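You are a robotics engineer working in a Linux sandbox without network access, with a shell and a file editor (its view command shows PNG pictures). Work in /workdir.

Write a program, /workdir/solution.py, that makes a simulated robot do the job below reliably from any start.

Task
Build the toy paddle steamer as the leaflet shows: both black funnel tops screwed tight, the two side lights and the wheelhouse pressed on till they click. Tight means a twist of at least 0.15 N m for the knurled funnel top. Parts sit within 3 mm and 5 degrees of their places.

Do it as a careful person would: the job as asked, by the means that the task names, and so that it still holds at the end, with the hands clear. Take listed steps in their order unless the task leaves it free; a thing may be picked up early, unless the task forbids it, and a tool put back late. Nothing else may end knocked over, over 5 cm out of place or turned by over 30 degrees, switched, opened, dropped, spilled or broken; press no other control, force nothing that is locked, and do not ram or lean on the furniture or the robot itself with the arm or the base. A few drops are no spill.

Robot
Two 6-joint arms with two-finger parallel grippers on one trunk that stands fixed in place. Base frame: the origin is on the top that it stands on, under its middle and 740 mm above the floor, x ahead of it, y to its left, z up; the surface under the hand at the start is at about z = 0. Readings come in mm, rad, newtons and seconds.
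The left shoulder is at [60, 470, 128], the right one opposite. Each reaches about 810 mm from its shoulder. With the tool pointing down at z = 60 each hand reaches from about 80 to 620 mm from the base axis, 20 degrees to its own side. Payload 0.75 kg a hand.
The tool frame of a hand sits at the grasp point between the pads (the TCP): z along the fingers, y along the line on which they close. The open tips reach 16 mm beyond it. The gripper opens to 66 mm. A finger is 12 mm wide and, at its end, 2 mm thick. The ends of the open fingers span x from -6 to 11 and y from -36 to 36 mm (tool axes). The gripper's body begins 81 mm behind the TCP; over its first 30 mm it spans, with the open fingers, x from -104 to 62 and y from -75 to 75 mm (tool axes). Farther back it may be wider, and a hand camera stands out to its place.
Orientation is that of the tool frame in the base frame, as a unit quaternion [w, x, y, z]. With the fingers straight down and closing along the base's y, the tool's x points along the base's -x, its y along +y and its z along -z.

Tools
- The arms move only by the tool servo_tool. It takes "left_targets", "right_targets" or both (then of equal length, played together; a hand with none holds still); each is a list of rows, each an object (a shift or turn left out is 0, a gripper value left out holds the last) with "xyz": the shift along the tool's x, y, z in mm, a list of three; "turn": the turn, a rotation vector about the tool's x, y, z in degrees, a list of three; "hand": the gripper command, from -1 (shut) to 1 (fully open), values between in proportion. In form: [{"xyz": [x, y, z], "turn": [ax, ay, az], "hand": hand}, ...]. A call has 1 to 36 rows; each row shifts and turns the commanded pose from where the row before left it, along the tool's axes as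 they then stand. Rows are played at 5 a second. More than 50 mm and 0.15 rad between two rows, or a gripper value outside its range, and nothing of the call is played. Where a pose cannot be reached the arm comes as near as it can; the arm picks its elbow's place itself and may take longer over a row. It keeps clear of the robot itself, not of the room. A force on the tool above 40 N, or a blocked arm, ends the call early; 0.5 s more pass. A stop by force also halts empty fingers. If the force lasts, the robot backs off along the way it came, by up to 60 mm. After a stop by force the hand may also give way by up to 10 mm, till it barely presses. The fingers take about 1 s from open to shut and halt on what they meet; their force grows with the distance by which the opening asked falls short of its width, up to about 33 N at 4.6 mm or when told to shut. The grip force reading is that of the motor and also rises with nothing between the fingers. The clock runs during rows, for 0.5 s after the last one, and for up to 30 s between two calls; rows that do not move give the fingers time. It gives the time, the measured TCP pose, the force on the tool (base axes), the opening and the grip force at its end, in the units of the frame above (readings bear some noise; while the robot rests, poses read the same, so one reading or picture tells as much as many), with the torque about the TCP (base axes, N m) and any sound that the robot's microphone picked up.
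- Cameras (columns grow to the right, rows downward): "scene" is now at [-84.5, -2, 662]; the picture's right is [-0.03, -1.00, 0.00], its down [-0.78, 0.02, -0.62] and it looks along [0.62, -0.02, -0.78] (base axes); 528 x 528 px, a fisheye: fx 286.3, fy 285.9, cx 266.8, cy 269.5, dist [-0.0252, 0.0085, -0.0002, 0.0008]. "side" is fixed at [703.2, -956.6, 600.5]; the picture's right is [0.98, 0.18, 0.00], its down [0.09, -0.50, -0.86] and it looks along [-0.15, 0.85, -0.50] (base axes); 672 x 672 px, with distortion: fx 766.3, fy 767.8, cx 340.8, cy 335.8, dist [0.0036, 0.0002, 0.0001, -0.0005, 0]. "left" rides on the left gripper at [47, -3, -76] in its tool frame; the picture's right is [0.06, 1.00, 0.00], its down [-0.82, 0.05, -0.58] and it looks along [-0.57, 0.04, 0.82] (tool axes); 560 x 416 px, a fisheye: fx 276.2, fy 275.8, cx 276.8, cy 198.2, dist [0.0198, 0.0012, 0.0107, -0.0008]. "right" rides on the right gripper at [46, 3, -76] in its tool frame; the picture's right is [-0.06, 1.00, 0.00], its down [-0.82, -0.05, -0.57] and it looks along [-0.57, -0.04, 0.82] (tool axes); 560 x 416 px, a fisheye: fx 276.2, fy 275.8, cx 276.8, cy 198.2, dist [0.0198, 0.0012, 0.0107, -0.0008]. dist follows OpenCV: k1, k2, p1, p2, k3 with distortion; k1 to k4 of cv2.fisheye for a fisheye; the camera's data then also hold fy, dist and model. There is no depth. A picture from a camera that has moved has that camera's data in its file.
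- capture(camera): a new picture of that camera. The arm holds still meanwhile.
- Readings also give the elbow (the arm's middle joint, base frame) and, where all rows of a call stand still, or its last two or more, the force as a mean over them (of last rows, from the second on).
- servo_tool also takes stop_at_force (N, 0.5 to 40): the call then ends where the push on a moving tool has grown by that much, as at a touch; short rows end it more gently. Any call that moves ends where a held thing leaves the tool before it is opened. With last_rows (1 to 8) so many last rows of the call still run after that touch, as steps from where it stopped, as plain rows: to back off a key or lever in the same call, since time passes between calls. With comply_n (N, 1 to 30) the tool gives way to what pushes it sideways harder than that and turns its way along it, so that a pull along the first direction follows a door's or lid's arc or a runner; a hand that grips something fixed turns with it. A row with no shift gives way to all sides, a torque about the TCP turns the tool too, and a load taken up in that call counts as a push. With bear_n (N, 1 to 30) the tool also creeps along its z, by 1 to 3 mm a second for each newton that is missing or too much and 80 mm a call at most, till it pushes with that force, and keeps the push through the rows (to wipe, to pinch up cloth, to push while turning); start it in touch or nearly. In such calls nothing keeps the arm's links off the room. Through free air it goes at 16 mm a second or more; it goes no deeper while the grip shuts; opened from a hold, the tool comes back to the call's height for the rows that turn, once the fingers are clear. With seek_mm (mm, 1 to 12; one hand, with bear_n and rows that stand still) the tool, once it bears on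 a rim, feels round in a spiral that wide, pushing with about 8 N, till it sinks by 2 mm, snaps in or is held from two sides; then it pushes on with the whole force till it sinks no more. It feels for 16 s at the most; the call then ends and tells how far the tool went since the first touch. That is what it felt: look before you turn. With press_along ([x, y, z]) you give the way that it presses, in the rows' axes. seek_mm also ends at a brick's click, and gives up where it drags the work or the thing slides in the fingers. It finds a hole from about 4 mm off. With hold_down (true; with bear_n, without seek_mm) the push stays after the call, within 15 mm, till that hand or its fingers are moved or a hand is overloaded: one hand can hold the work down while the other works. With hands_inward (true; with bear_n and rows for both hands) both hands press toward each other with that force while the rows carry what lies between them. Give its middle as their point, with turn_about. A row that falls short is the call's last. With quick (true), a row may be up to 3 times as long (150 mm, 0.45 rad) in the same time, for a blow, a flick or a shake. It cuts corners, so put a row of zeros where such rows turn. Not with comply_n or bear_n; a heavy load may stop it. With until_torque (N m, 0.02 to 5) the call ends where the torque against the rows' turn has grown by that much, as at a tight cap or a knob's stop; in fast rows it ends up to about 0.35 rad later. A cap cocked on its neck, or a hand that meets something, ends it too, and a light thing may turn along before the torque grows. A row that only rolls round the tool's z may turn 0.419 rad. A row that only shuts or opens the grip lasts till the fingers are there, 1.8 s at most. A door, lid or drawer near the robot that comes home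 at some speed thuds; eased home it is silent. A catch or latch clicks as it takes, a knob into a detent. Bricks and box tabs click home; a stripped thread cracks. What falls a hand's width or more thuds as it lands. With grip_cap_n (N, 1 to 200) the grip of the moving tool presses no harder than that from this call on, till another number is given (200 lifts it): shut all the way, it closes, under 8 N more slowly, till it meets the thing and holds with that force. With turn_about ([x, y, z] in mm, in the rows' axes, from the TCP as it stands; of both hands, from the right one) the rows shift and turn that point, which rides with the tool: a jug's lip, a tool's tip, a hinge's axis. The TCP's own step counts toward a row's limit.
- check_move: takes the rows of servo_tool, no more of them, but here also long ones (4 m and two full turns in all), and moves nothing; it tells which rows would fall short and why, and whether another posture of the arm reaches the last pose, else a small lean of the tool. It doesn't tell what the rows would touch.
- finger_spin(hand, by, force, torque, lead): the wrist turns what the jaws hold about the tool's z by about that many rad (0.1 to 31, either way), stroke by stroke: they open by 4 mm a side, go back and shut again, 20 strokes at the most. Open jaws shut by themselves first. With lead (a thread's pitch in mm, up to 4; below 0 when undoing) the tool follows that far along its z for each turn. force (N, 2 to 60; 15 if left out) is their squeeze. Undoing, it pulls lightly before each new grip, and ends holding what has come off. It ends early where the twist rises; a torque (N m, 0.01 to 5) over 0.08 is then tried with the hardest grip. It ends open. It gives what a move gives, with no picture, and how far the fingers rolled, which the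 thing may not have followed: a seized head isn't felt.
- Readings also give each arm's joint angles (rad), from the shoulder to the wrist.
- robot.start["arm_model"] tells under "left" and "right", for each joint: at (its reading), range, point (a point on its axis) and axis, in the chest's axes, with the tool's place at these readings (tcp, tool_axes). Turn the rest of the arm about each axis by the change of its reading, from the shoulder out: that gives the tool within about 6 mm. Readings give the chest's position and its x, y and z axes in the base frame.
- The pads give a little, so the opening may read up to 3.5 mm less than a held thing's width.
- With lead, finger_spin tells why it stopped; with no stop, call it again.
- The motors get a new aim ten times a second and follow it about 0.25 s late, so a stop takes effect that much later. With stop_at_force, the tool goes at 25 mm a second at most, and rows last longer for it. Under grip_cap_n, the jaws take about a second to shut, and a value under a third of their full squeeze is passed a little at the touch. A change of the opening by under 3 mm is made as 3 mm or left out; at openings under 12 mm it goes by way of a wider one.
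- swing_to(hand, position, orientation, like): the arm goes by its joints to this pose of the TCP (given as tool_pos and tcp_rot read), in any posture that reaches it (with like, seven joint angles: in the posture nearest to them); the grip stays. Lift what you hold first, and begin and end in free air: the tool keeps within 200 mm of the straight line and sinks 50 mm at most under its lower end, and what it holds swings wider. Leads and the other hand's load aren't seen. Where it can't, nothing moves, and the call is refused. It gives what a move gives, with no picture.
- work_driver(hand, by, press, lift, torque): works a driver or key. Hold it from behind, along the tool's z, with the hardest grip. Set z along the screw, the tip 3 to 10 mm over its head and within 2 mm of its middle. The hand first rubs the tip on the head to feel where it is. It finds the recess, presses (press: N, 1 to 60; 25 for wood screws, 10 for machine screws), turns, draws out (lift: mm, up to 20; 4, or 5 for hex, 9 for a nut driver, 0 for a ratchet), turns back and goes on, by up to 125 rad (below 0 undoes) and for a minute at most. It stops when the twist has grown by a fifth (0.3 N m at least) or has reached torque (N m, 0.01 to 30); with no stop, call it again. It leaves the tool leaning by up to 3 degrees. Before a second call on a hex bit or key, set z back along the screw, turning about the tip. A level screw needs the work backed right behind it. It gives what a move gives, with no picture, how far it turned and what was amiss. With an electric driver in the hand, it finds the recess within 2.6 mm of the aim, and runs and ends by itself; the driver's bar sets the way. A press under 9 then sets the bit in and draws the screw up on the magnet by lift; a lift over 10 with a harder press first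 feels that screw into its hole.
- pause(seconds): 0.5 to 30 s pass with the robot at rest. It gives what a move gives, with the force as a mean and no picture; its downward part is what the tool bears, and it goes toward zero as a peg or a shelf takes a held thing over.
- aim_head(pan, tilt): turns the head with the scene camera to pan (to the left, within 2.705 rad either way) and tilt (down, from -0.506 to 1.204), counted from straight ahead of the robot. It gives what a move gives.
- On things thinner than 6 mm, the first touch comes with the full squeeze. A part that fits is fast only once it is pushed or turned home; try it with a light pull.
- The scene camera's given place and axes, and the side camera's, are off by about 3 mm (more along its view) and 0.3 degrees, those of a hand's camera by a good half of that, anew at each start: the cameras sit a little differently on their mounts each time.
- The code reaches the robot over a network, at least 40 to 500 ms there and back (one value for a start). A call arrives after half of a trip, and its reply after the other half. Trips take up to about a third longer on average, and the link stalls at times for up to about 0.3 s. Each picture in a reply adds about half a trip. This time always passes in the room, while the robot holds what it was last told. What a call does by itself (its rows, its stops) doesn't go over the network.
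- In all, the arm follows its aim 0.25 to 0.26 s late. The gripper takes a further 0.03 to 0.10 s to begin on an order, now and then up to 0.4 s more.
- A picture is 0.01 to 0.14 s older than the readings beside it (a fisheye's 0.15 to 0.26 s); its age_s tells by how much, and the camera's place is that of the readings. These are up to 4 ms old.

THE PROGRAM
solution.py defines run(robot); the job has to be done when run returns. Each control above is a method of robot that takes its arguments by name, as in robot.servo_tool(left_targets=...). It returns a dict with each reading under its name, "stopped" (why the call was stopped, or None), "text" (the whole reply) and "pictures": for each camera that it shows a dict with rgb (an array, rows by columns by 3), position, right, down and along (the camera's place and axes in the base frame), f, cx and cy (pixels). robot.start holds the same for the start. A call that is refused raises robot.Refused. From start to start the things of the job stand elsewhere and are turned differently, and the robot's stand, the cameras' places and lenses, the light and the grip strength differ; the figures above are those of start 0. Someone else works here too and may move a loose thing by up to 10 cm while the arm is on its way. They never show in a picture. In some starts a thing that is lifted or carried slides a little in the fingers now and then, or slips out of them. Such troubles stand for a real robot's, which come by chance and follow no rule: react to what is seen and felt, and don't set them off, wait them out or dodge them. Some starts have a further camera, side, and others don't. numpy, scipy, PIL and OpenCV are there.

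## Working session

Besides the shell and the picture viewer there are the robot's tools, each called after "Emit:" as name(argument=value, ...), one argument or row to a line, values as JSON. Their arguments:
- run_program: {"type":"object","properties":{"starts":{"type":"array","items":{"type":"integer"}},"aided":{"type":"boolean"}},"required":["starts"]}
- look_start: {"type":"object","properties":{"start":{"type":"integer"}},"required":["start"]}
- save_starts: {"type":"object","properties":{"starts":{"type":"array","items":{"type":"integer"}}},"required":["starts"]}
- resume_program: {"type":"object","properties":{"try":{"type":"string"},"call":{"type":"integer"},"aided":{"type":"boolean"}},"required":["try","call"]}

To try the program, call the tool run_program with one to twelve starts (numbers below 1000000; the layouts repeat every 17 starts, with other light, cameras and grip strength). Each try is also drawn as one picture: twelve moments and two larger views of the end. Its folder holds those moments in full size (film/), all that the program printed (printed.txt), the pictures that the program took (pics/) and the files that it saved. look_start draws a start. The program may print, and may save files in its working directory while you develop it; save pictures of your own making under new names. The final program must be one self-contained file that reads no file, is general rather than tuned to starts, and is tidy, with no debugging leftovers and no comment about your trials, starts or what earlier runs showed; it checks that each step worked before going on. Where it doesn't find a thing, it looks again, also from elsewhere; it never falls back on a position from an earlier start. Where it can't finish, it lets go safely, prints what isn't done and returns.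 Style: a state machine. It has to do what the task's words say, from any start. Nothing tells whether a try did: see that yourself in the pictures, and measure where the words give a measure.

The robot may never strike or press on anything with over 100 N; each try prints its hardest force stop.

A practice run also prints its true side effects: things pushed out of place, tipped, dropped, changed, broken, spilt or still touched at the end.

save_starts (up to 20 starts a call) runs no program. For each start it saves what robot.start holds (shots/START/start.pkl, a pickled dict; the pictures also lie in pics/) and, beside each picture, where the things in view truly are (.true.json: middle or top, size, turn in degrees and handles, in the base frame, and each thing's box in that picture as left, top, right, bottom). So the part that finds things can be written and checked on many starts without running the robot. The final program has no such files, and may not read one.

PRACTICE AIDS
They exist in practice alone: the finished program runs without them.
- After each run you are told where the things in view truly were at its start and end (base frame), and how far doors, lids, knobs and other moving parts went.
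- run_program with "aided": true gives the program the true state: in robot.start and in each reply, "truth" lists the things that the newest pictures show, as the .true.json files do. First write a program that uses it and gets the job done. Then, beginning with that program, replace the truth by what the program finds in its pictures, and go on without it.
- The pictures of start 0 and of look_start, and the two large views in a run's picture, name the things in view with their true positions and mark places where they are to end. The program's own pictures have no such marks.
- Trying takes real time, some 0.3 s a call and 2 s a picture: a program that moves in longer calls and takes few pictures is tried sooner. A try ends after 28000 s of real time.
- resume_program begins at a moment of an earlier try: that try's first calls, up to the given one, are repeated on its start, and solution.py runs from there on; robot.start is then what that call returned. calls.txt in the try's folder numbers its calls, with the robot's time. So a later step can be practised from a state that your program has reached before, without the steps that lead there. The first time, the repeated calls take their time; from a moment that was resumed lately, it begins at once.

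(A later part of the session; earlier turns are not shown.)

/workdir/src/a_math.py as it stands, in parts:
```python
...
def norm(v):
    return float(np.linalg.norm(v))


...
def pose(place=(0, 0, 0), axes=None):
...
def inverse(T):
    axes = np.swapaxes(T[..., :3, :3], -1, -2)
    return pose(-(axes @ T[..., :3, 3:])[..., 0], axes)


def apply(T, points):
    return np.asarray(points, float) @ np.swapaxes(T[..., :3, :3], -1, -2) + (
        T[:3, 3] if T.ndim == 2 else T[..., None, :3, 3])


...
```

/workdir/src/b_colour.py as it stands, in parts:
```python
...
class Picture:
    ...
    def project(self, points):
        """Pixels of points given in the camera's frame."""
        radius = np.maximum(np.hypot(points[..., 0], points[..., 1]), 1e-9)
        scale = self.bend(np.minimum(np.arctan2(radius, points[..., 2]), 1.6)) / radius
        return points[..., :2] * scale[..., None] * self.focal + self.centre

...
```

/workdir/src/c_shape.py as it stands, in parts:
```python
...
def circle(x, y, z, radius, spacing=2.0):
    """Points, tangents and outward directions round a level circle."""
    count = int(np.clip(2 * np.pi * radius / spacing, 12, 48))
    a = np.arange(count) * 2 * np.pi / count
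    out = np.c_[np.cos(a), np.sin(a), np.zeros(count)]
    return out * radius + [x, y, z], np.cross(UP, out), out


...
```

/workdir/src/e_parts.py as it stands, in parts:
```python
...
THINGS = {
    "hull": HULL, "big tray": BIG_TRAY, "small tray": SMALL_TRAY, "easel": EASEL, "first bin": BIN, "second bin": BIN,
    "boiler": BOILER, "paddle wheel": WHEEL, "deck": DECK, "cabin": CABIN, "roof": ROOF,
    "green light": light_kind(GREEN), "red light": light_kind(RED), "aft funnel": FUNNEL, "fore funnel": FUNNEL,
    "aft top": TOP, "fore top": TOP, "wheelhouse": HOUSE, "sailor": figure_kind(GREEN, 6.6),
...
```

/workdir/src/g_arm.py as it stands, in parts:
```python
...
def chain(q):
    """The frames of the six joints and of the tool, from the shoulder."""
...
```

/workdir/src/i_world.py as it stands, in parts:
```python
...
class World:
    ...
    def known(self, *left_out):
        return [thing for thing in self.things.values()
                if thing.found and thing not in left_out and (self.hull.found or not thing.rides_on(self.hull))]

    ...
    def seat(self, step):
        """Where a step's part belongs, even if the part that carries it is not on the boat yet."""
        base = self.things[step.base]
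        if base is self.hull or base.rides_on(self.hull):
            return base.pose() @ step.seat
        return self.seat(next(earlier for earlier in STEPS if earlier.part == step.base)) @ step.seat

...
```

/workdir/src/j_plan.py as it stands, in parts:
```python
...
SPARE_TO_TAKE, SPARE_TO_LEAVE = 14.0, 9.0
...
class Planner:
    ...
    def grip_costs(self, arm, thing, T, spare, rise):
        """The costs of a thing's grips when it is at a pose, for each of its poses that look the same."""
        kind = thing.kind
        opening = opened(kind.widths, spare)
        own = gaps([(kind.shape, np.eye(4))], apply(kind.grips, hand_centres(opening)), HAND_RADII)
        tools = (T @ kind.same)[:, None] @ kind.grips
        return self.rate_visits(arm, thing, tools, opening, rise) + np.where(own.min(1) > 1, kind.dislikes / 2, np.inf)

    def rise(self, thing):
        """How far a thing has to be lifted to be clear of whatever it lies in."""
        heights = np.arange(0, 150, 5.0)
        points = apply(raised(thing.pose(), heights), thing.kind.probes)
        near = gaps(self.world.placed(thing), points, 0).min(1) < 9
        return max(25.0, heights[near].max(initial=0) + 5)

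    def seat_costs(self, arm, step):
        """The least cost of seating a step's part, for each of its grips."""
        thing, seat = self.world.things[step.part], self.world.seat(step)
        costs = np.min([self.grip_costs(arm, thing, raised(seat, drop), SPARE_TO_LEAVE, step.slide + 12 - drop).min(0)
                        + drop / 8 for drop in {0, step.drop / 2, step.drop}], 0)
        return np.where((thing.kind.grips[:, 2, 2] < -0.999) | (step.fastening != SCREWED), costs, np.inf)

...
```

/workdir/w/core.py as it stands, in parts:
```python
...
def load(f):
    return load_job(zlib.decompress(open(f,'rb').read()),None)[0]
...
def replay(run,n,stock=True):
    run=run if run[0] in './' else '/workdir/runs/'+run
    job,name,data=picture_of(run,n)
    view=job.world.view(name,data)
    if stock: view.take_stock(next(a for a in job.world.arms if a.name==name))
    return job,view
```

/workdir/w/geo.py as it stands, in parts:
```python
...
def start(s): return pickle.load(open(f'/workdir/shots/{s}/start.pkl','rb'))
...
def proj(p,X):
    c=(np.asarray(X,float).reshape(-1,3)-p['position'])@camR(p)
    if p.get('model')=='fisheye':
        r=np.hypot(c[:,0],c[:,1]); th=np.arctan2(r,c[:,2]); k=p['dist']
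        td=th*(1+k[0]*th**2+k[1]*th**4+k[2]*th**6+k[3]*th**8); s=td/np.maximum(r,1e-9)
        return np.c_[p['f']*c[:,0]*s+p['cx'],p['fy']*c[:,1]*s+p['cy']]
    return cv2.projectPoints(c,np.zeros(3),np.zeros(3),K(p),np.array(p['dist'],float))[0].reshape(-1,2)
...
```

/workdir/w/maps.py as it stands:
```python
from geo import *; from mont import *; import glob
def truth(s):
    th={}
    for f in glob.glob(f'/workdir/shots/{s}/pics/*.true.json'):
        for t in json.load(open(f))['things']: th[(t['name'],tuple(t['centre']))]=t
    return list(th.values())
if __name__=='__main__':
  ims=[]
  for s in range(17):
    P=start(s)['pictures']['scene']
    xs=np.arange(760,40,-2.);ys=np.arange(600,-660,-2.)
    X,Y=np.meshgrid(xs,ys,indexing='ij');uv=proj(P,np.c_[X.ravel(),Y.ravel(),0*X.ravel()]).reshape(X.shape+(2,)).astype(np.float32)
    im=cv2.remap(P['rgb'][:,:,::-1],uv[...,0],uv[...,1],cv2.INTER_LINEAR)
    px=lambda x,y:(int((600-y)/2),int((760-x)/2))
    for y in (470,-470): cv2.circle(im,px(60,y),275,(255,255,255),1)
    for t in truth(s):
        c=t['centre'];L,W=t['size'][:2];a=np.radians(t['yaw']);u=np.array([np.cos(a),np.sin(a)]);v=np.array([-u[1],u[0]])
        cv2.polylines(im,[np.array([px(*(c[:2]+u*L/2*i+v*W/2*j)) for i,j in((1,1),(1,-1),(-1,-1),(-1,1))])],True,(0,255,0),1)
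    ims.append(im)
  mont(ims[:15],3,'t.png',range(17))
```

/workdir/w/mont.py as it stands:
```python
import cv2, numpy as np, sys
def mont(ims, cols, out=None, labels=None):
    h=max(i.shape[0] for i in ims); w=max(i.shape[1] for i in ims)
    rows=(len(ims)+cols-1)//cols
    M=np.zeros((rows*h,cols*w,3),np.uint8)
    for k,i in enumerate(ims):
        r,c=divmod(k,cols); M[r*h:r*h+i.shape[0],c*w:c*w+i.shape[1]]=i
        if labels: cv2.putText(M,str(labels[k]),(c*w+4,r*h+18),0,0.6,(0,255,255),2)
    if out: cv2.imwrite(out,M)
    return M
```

```bash
cd /workdir/w; python - <<'E'
from maps import truth
sizes={}
for s in range(17):
    out=[]
    for t in truth(s):
        sizes.setdefault(t['name'],[]).append(t['size'])
        if 'light' in t['name'] or (t['tilt']>3): out.append(f"{t['name'].split()[0 if 'light' in t['name'] else -1]} t{t['tilt']} z{t['centre'][2]:.0f}")
    print(s,'; '.join(out))
for k,v in sizes.items(): print(k,v[0])
E
sed -n '/^.*SURVEY/,/INSPECT boiler/p' ../runs/011_start2/dev.txt | grep "course\|towing\|SETB" | cut -c1-200
```

```text
0 wheel t90 z27; red t90 z12; green t90 z12
1 wheel t90 z27; deck t7 z24; red t90 z8; green t90 z12
2 wheel t90 z27; red t90 z12; green t90 z12
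3 wheel t90 z27; deck t7 z24; red t0 z16; green t90 z8
4 wheel t90 z27; deck t13 z23; red t90 z8; green t90 z12
5 wheel t90 z27; deck t13 z22; red t90 z12; green t0 z17
6 wheel t90 z27; red t90 z12; green t90 z12
7 wheel t90 z27; red t90 z12; green t90 z12
8 wheel t90 z27; deck t6 z26; red t90 z12; green t90 z12
9 wheel t90 z27; deck t13 z24; red t90 z8; green t90 z8
10 wheel t90 z27; deck t7 z26; red t90 z12; green t90 z12
11 wheel t90 z27; red t90 z12; green t90 z8
12 wheel t90 z27; deck t6 z25; roof t6 z20; red t90 z12; green t0 z16
13 wheel t90 z27; red t90 z12; green t90 z12
14 wheel t90 z27; deck t5 z25; red t90 z12; green t90 z12
15 wheel t90 z27; red t90 z12; green t90 z12
16 wheel t90 z27; deck t18 z26; red t90 z12; green t90 z12
steamer hull [318.0, 100.0, 135.0]
toy boiler [28.0, 28.0, 41.0]
paddle wheel [47.0, 47.0, 82.0]
steamer deck [240.0, 58.0, 28.0]
steamer cabin [134.0, 46.0, 34.0]
cabin roof [146.0, 56.0, 18.0]
steamer funnel [24.0, 23.0, 40.0]
life ring [35.0, 33.0, 9.0]
flag mast [18.0, 18.0, 100.0]
toy captain [19.0, 19.0, 38.0]
toy sailor [19.0, 19.0, 38.0]
knurled funnel top [29.0, 29.0, 16.0]
red side light [16.0, 16.0, 23.0]
green side light [16.0, 16.0, 23.0]
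[57 121]   course (18, [array([499., -86.,  -8.]), array([391., -74.,  82.])]) cost now 17.5 0.4s
[57 121]   towing hull left cost 10.2 lean 50 griptilt 50 w 9.1 at [525. -86.  60.] stop None (12, [array([499., -86.,  -8.]), array([451., -88.,  58.])])
[77 166]   course (7, [array([450., -89.,  58.]), array([390., -77.,  88.])]) cost now 6.6 0.3s
[77 166]   towing hull left cost 2.0 lean 30 griptilt 30 w 9.1 at [465. -65.  61.] stop None (7, [array([450., -89.,  58.]), array([390., -77.,  88.])])
[91 195]   course None cost now 2.9 0.4s
```

```bash
cd /workdir/w; python - <<'E'
from core import *
from mont import mont
ims=[];names=[]
for n in (53,54,55,56,57,58):
    job,view=replay('011_start5',n,False)
    th=job.world.things['green light']
    p=view.picture.project(apply(inverse(view.camera.pose()),apply(th.pose(),(0,0,11))))
    u,v=np.clip(p.round().astype(int),35,(525,381))
    ims.append(cv2.resize((np.clip(view.picture.rgb[v-35:v+35,u-35:u+35,::-1],0,1)**.7*255).astype('uint8'),None,fx=4.5,fy=4.5,interpolation=cv2.INTER_CUBIC));names.append(str(view.camera.pose()[:3,3].round()))
print(th.pose(),job.world.things['small tray'].pose()[:3,3])
mont(ims,6,'t.png',names)
E
```

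```text
[[ -0.    -0.48  -0.88 660.16]
 [  0.    -0.88   0.48  93.5 ]
 [ -1.    -0.     0.     7.74]
 [  0.     0.     0.     1.  ]] [553.24 201.16   0.05]
```

View /workdir/w/t.png

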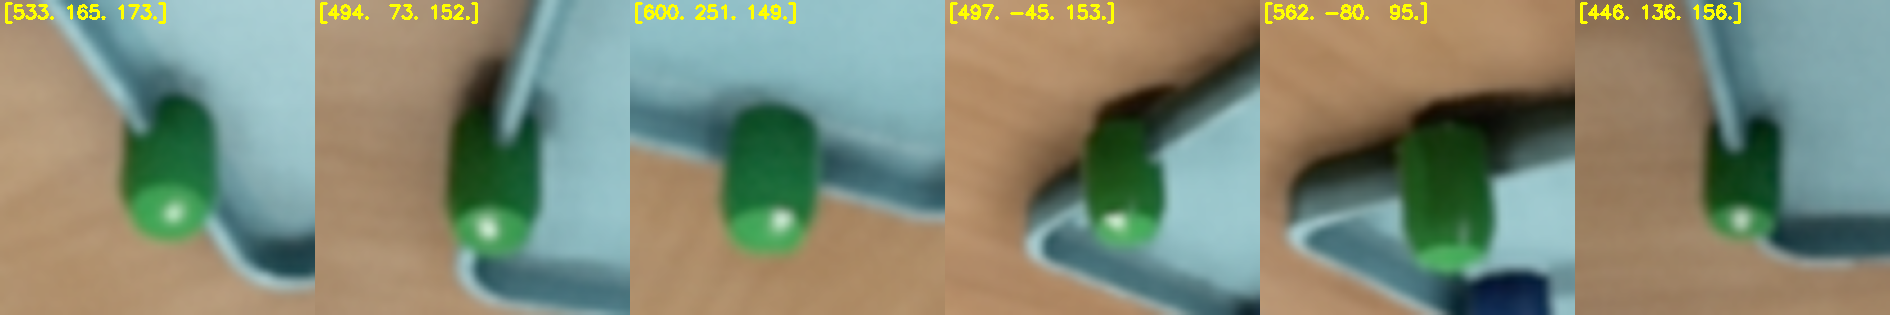

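```bash
cd /workdir/w; grep -h "+\[" ../runs/011_start1/dev.txt ../runs/011_start3/dev.txt | cut -c1-250 | grep "top'\|mast'"; python - <<'E'
from core import *
job=load(sorted(glob.glob('/workdir/runs/011_start2/s*_take.pkl'))[0])
w,P=job.world,job.planner
th=job.part
for t in w.known(): print(t.name,t.pose()[:3,3].round(),end='; ')
for arm in w.arms:
    here=P.grip_costs(arm,th,th.pose(),SPARE_TO_TAKE,P.rise(th)).min(0);seat=P.seat_costs(arm,job.step)
    print('\n',arm.name,here[8:21],'\n',seat[8:21])
E
```

```text
[26 58]   look v006 left hull:0.46 smalltr:0.47 captain:0.61 wheelho:0.79 greenli:0.67 sailor:0.57 liferin:0.66 afttop:0.92 +['aft top', 'captain', 'green light', 'life ring', 'sailor', 'wheelhouse']
[29 64]   look v007 left hull:0.53 wheelho:0.60 afttop:0.91 sailor:0.53 captain:0.61 liferin:0.64 greenli:0.69 smalltr:0.58 foretop:0.72 +['fore top']
[32 69]   look v008 left hull:0.53 deck:0.46 wheelho:0.68 foretop:0.34! liferin:0.67 sailor:0.48 paddlew:0.23! afttop:0.93 cabin:0.56 roof:0.46! greenli:0.60 boiler:0.47! smalltr:0.45 bigtray:0.53 mast:0.61 aftfunn:0.51 +['aft funnel', 'mast']
[26 57]   look v006 left hull:0.74 smalltr:0.60 captain:0.73 wheelho:0.77 redligh:0.97 sailor:0.70 afttop:0.94 foretop:0.79 +['aft top', 'captain', 'fore top', 'red light', 'sailor', 'wheelhouse']
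[35 71]   look v009 left hull:0.74 afttop:0.95 wheelho:0.73 foretop:0.84 sailor:0.52 captain:0.69 smalltr:0.62 mast:0.50 +['mast']
hull [390. -76.   0.]; big tray [ 553. -470.    0.]; small tray [555. 194.   0.]; easel [ 124. -183.    0.]; first bin [345. 508.  -0.]; second bin [ 337. -728.    0.]; boiler [ 546. -381.    4.]; paddle wheel [ 641. -377.   27.]; deck [ 456. -542.   13.]; cabin [ 652. -530.    4.]; roof [ 555. -526.   13.]; green light [527. 120.  12.]; red light [580. 121.  12.]; aft funnel [441. 189.   4.]; fore funnel [357.  83.  -0.]; aft top [469. 116.   4.]; fore top [662.  78.  -0.]; wheelhouse [662. 139.   4.]; sailor [586. 255.   4.]; captain [606. 188.   4.]; life ring [526. 250.   4.]; mast [463. 256.   4.]; 
 left [inf inf inf inf inf inf inf inf inf inf inf inf inf] 
 [5.45 3.65 1.87 1.56 2.27  inf  inf  inf 1.5  1.17 1.52 2.46 3.54]

 right [ inf  inf 1.6  0.96 0.57 0.29 0.24 0.29 0.45 1.19 1.9  2.52 3.3 ] 
 [inf inf inf inf inf inf inf inf inf inf inf inf inf]
```

```bash
cd /workdir/w; ls ../runs/011_start2/film | head -20; ls ../shots/2/pics; python - <<'E'
from core import *
from mont import mont
import pickle
ims=[]
for s,cam in ((2,'side'),(0,'side'),(2,'scene')):
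    st=pickle.load(open(f'/workdir/shots/{s}/start.pkl','rb'))
    if cam not in st['pictures']: print('no',s,cam);continue
    ims.append(cv2.resize(st['pictures'][cam]['rgb'][:,:,::-1],(800,800),interpolation=cv2.INTER_CUBIC))
mont(ims,3,'t.png',list(range(len(ims))))
E
```

```text
00_0s.png
01_16s.png
02_34s.png
03_55s.png
04_77s.png
05_94s.png
06_115s.png
07_137s.png
08_163s.png
09_194s.png
10_230s.png
11_270s.png
000_left.json
000_left.png
000_left.true.json
000_right.json
000_right.png
000_right.true.json
000_scene.json
000_scene.png
000_scene.true.json
000_side.json
000_side.png
000_side.true.json
```

View /workdir/w/t.png

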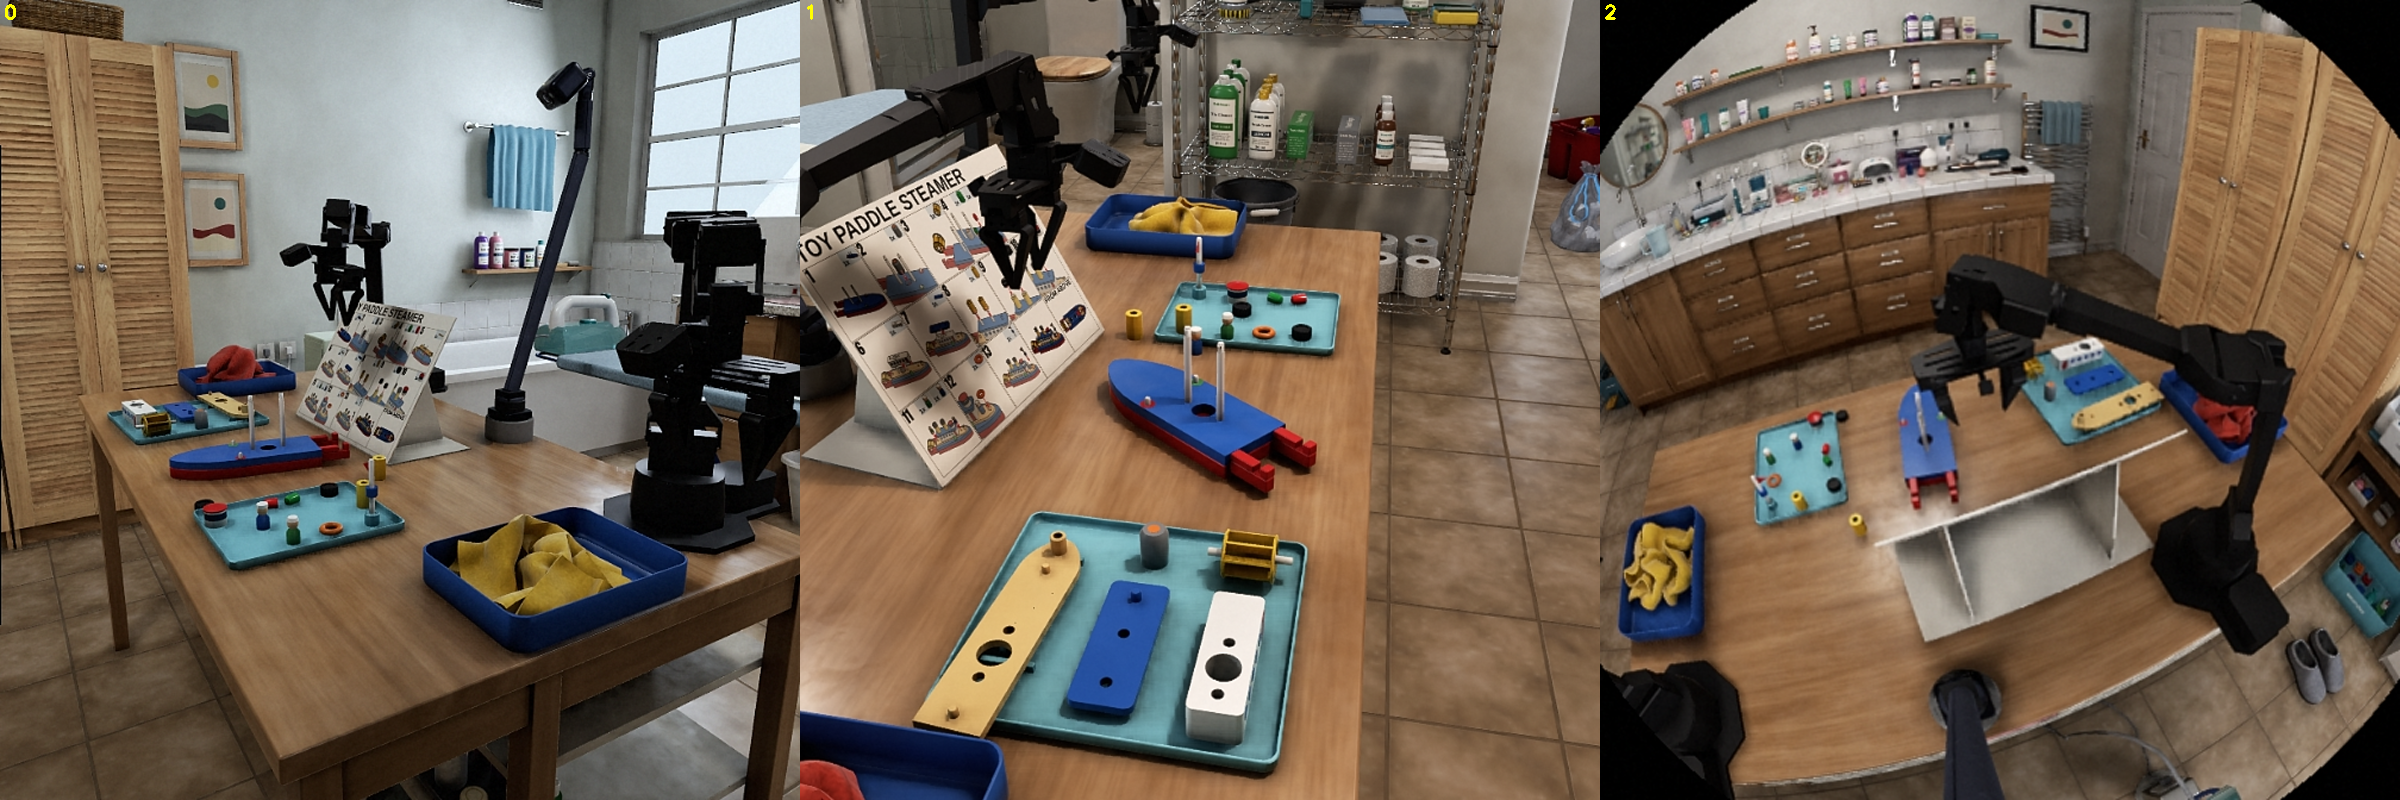

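```bash
cd /workdir/w; python - <<'E'
from core import *
from mont import mont
import pickle
from geo import proj
U=[(0,0,z,24) for z in range(80,241,32)]+[(0,0,20,55),(5,0,290,50),(55,0,300,55)]
F=[(0,0,55,42),(0,0,100,26),(0,0,135,26),(0,0,175,36),(0,0,215,36),(0,0,255,36),(0,0,300,36)]
ims=[]
for s in (2,0,7,9,12,13):
    st=pickle.load(open(f'/workdir/shots/{s}/start.pkl','rb'))
    w=World(st)
    for cam in ('side','scene'):
        if cam not in st['pictures'] or cam=='scene' and s!=2: continue
        P=st['pictures'][cam];im=((P['rgb'][:,:,::-1]/255.)**.5*255).astype('uint8').copy();k=800/im.shape[0];im=cv2.resize(im,(800,800))
        for a in w.arms:
            fr=chain(a.q)
            for T,B in ((fr[1],U),(fr[2],F)):
                for b in B:
                    c=apply(a.shoulder@T,b[:3]);p=proj(P,c[None])[0]*k;r=b[3]*P['f']/norm(c-P['position'])*k
                    if np.abs(p).max()<2000: cv2.circle(im,tuple(int(v) for v in p),int(r),(0,255,0),1)
        ims.append(im)
print(len(ims));mont([cv2.resize(i,(640,640),interpolation=cv2.INTER_AREA) for i in ims[:6]],3,'t.png',list(range(6)))
E
```

```text
7
```

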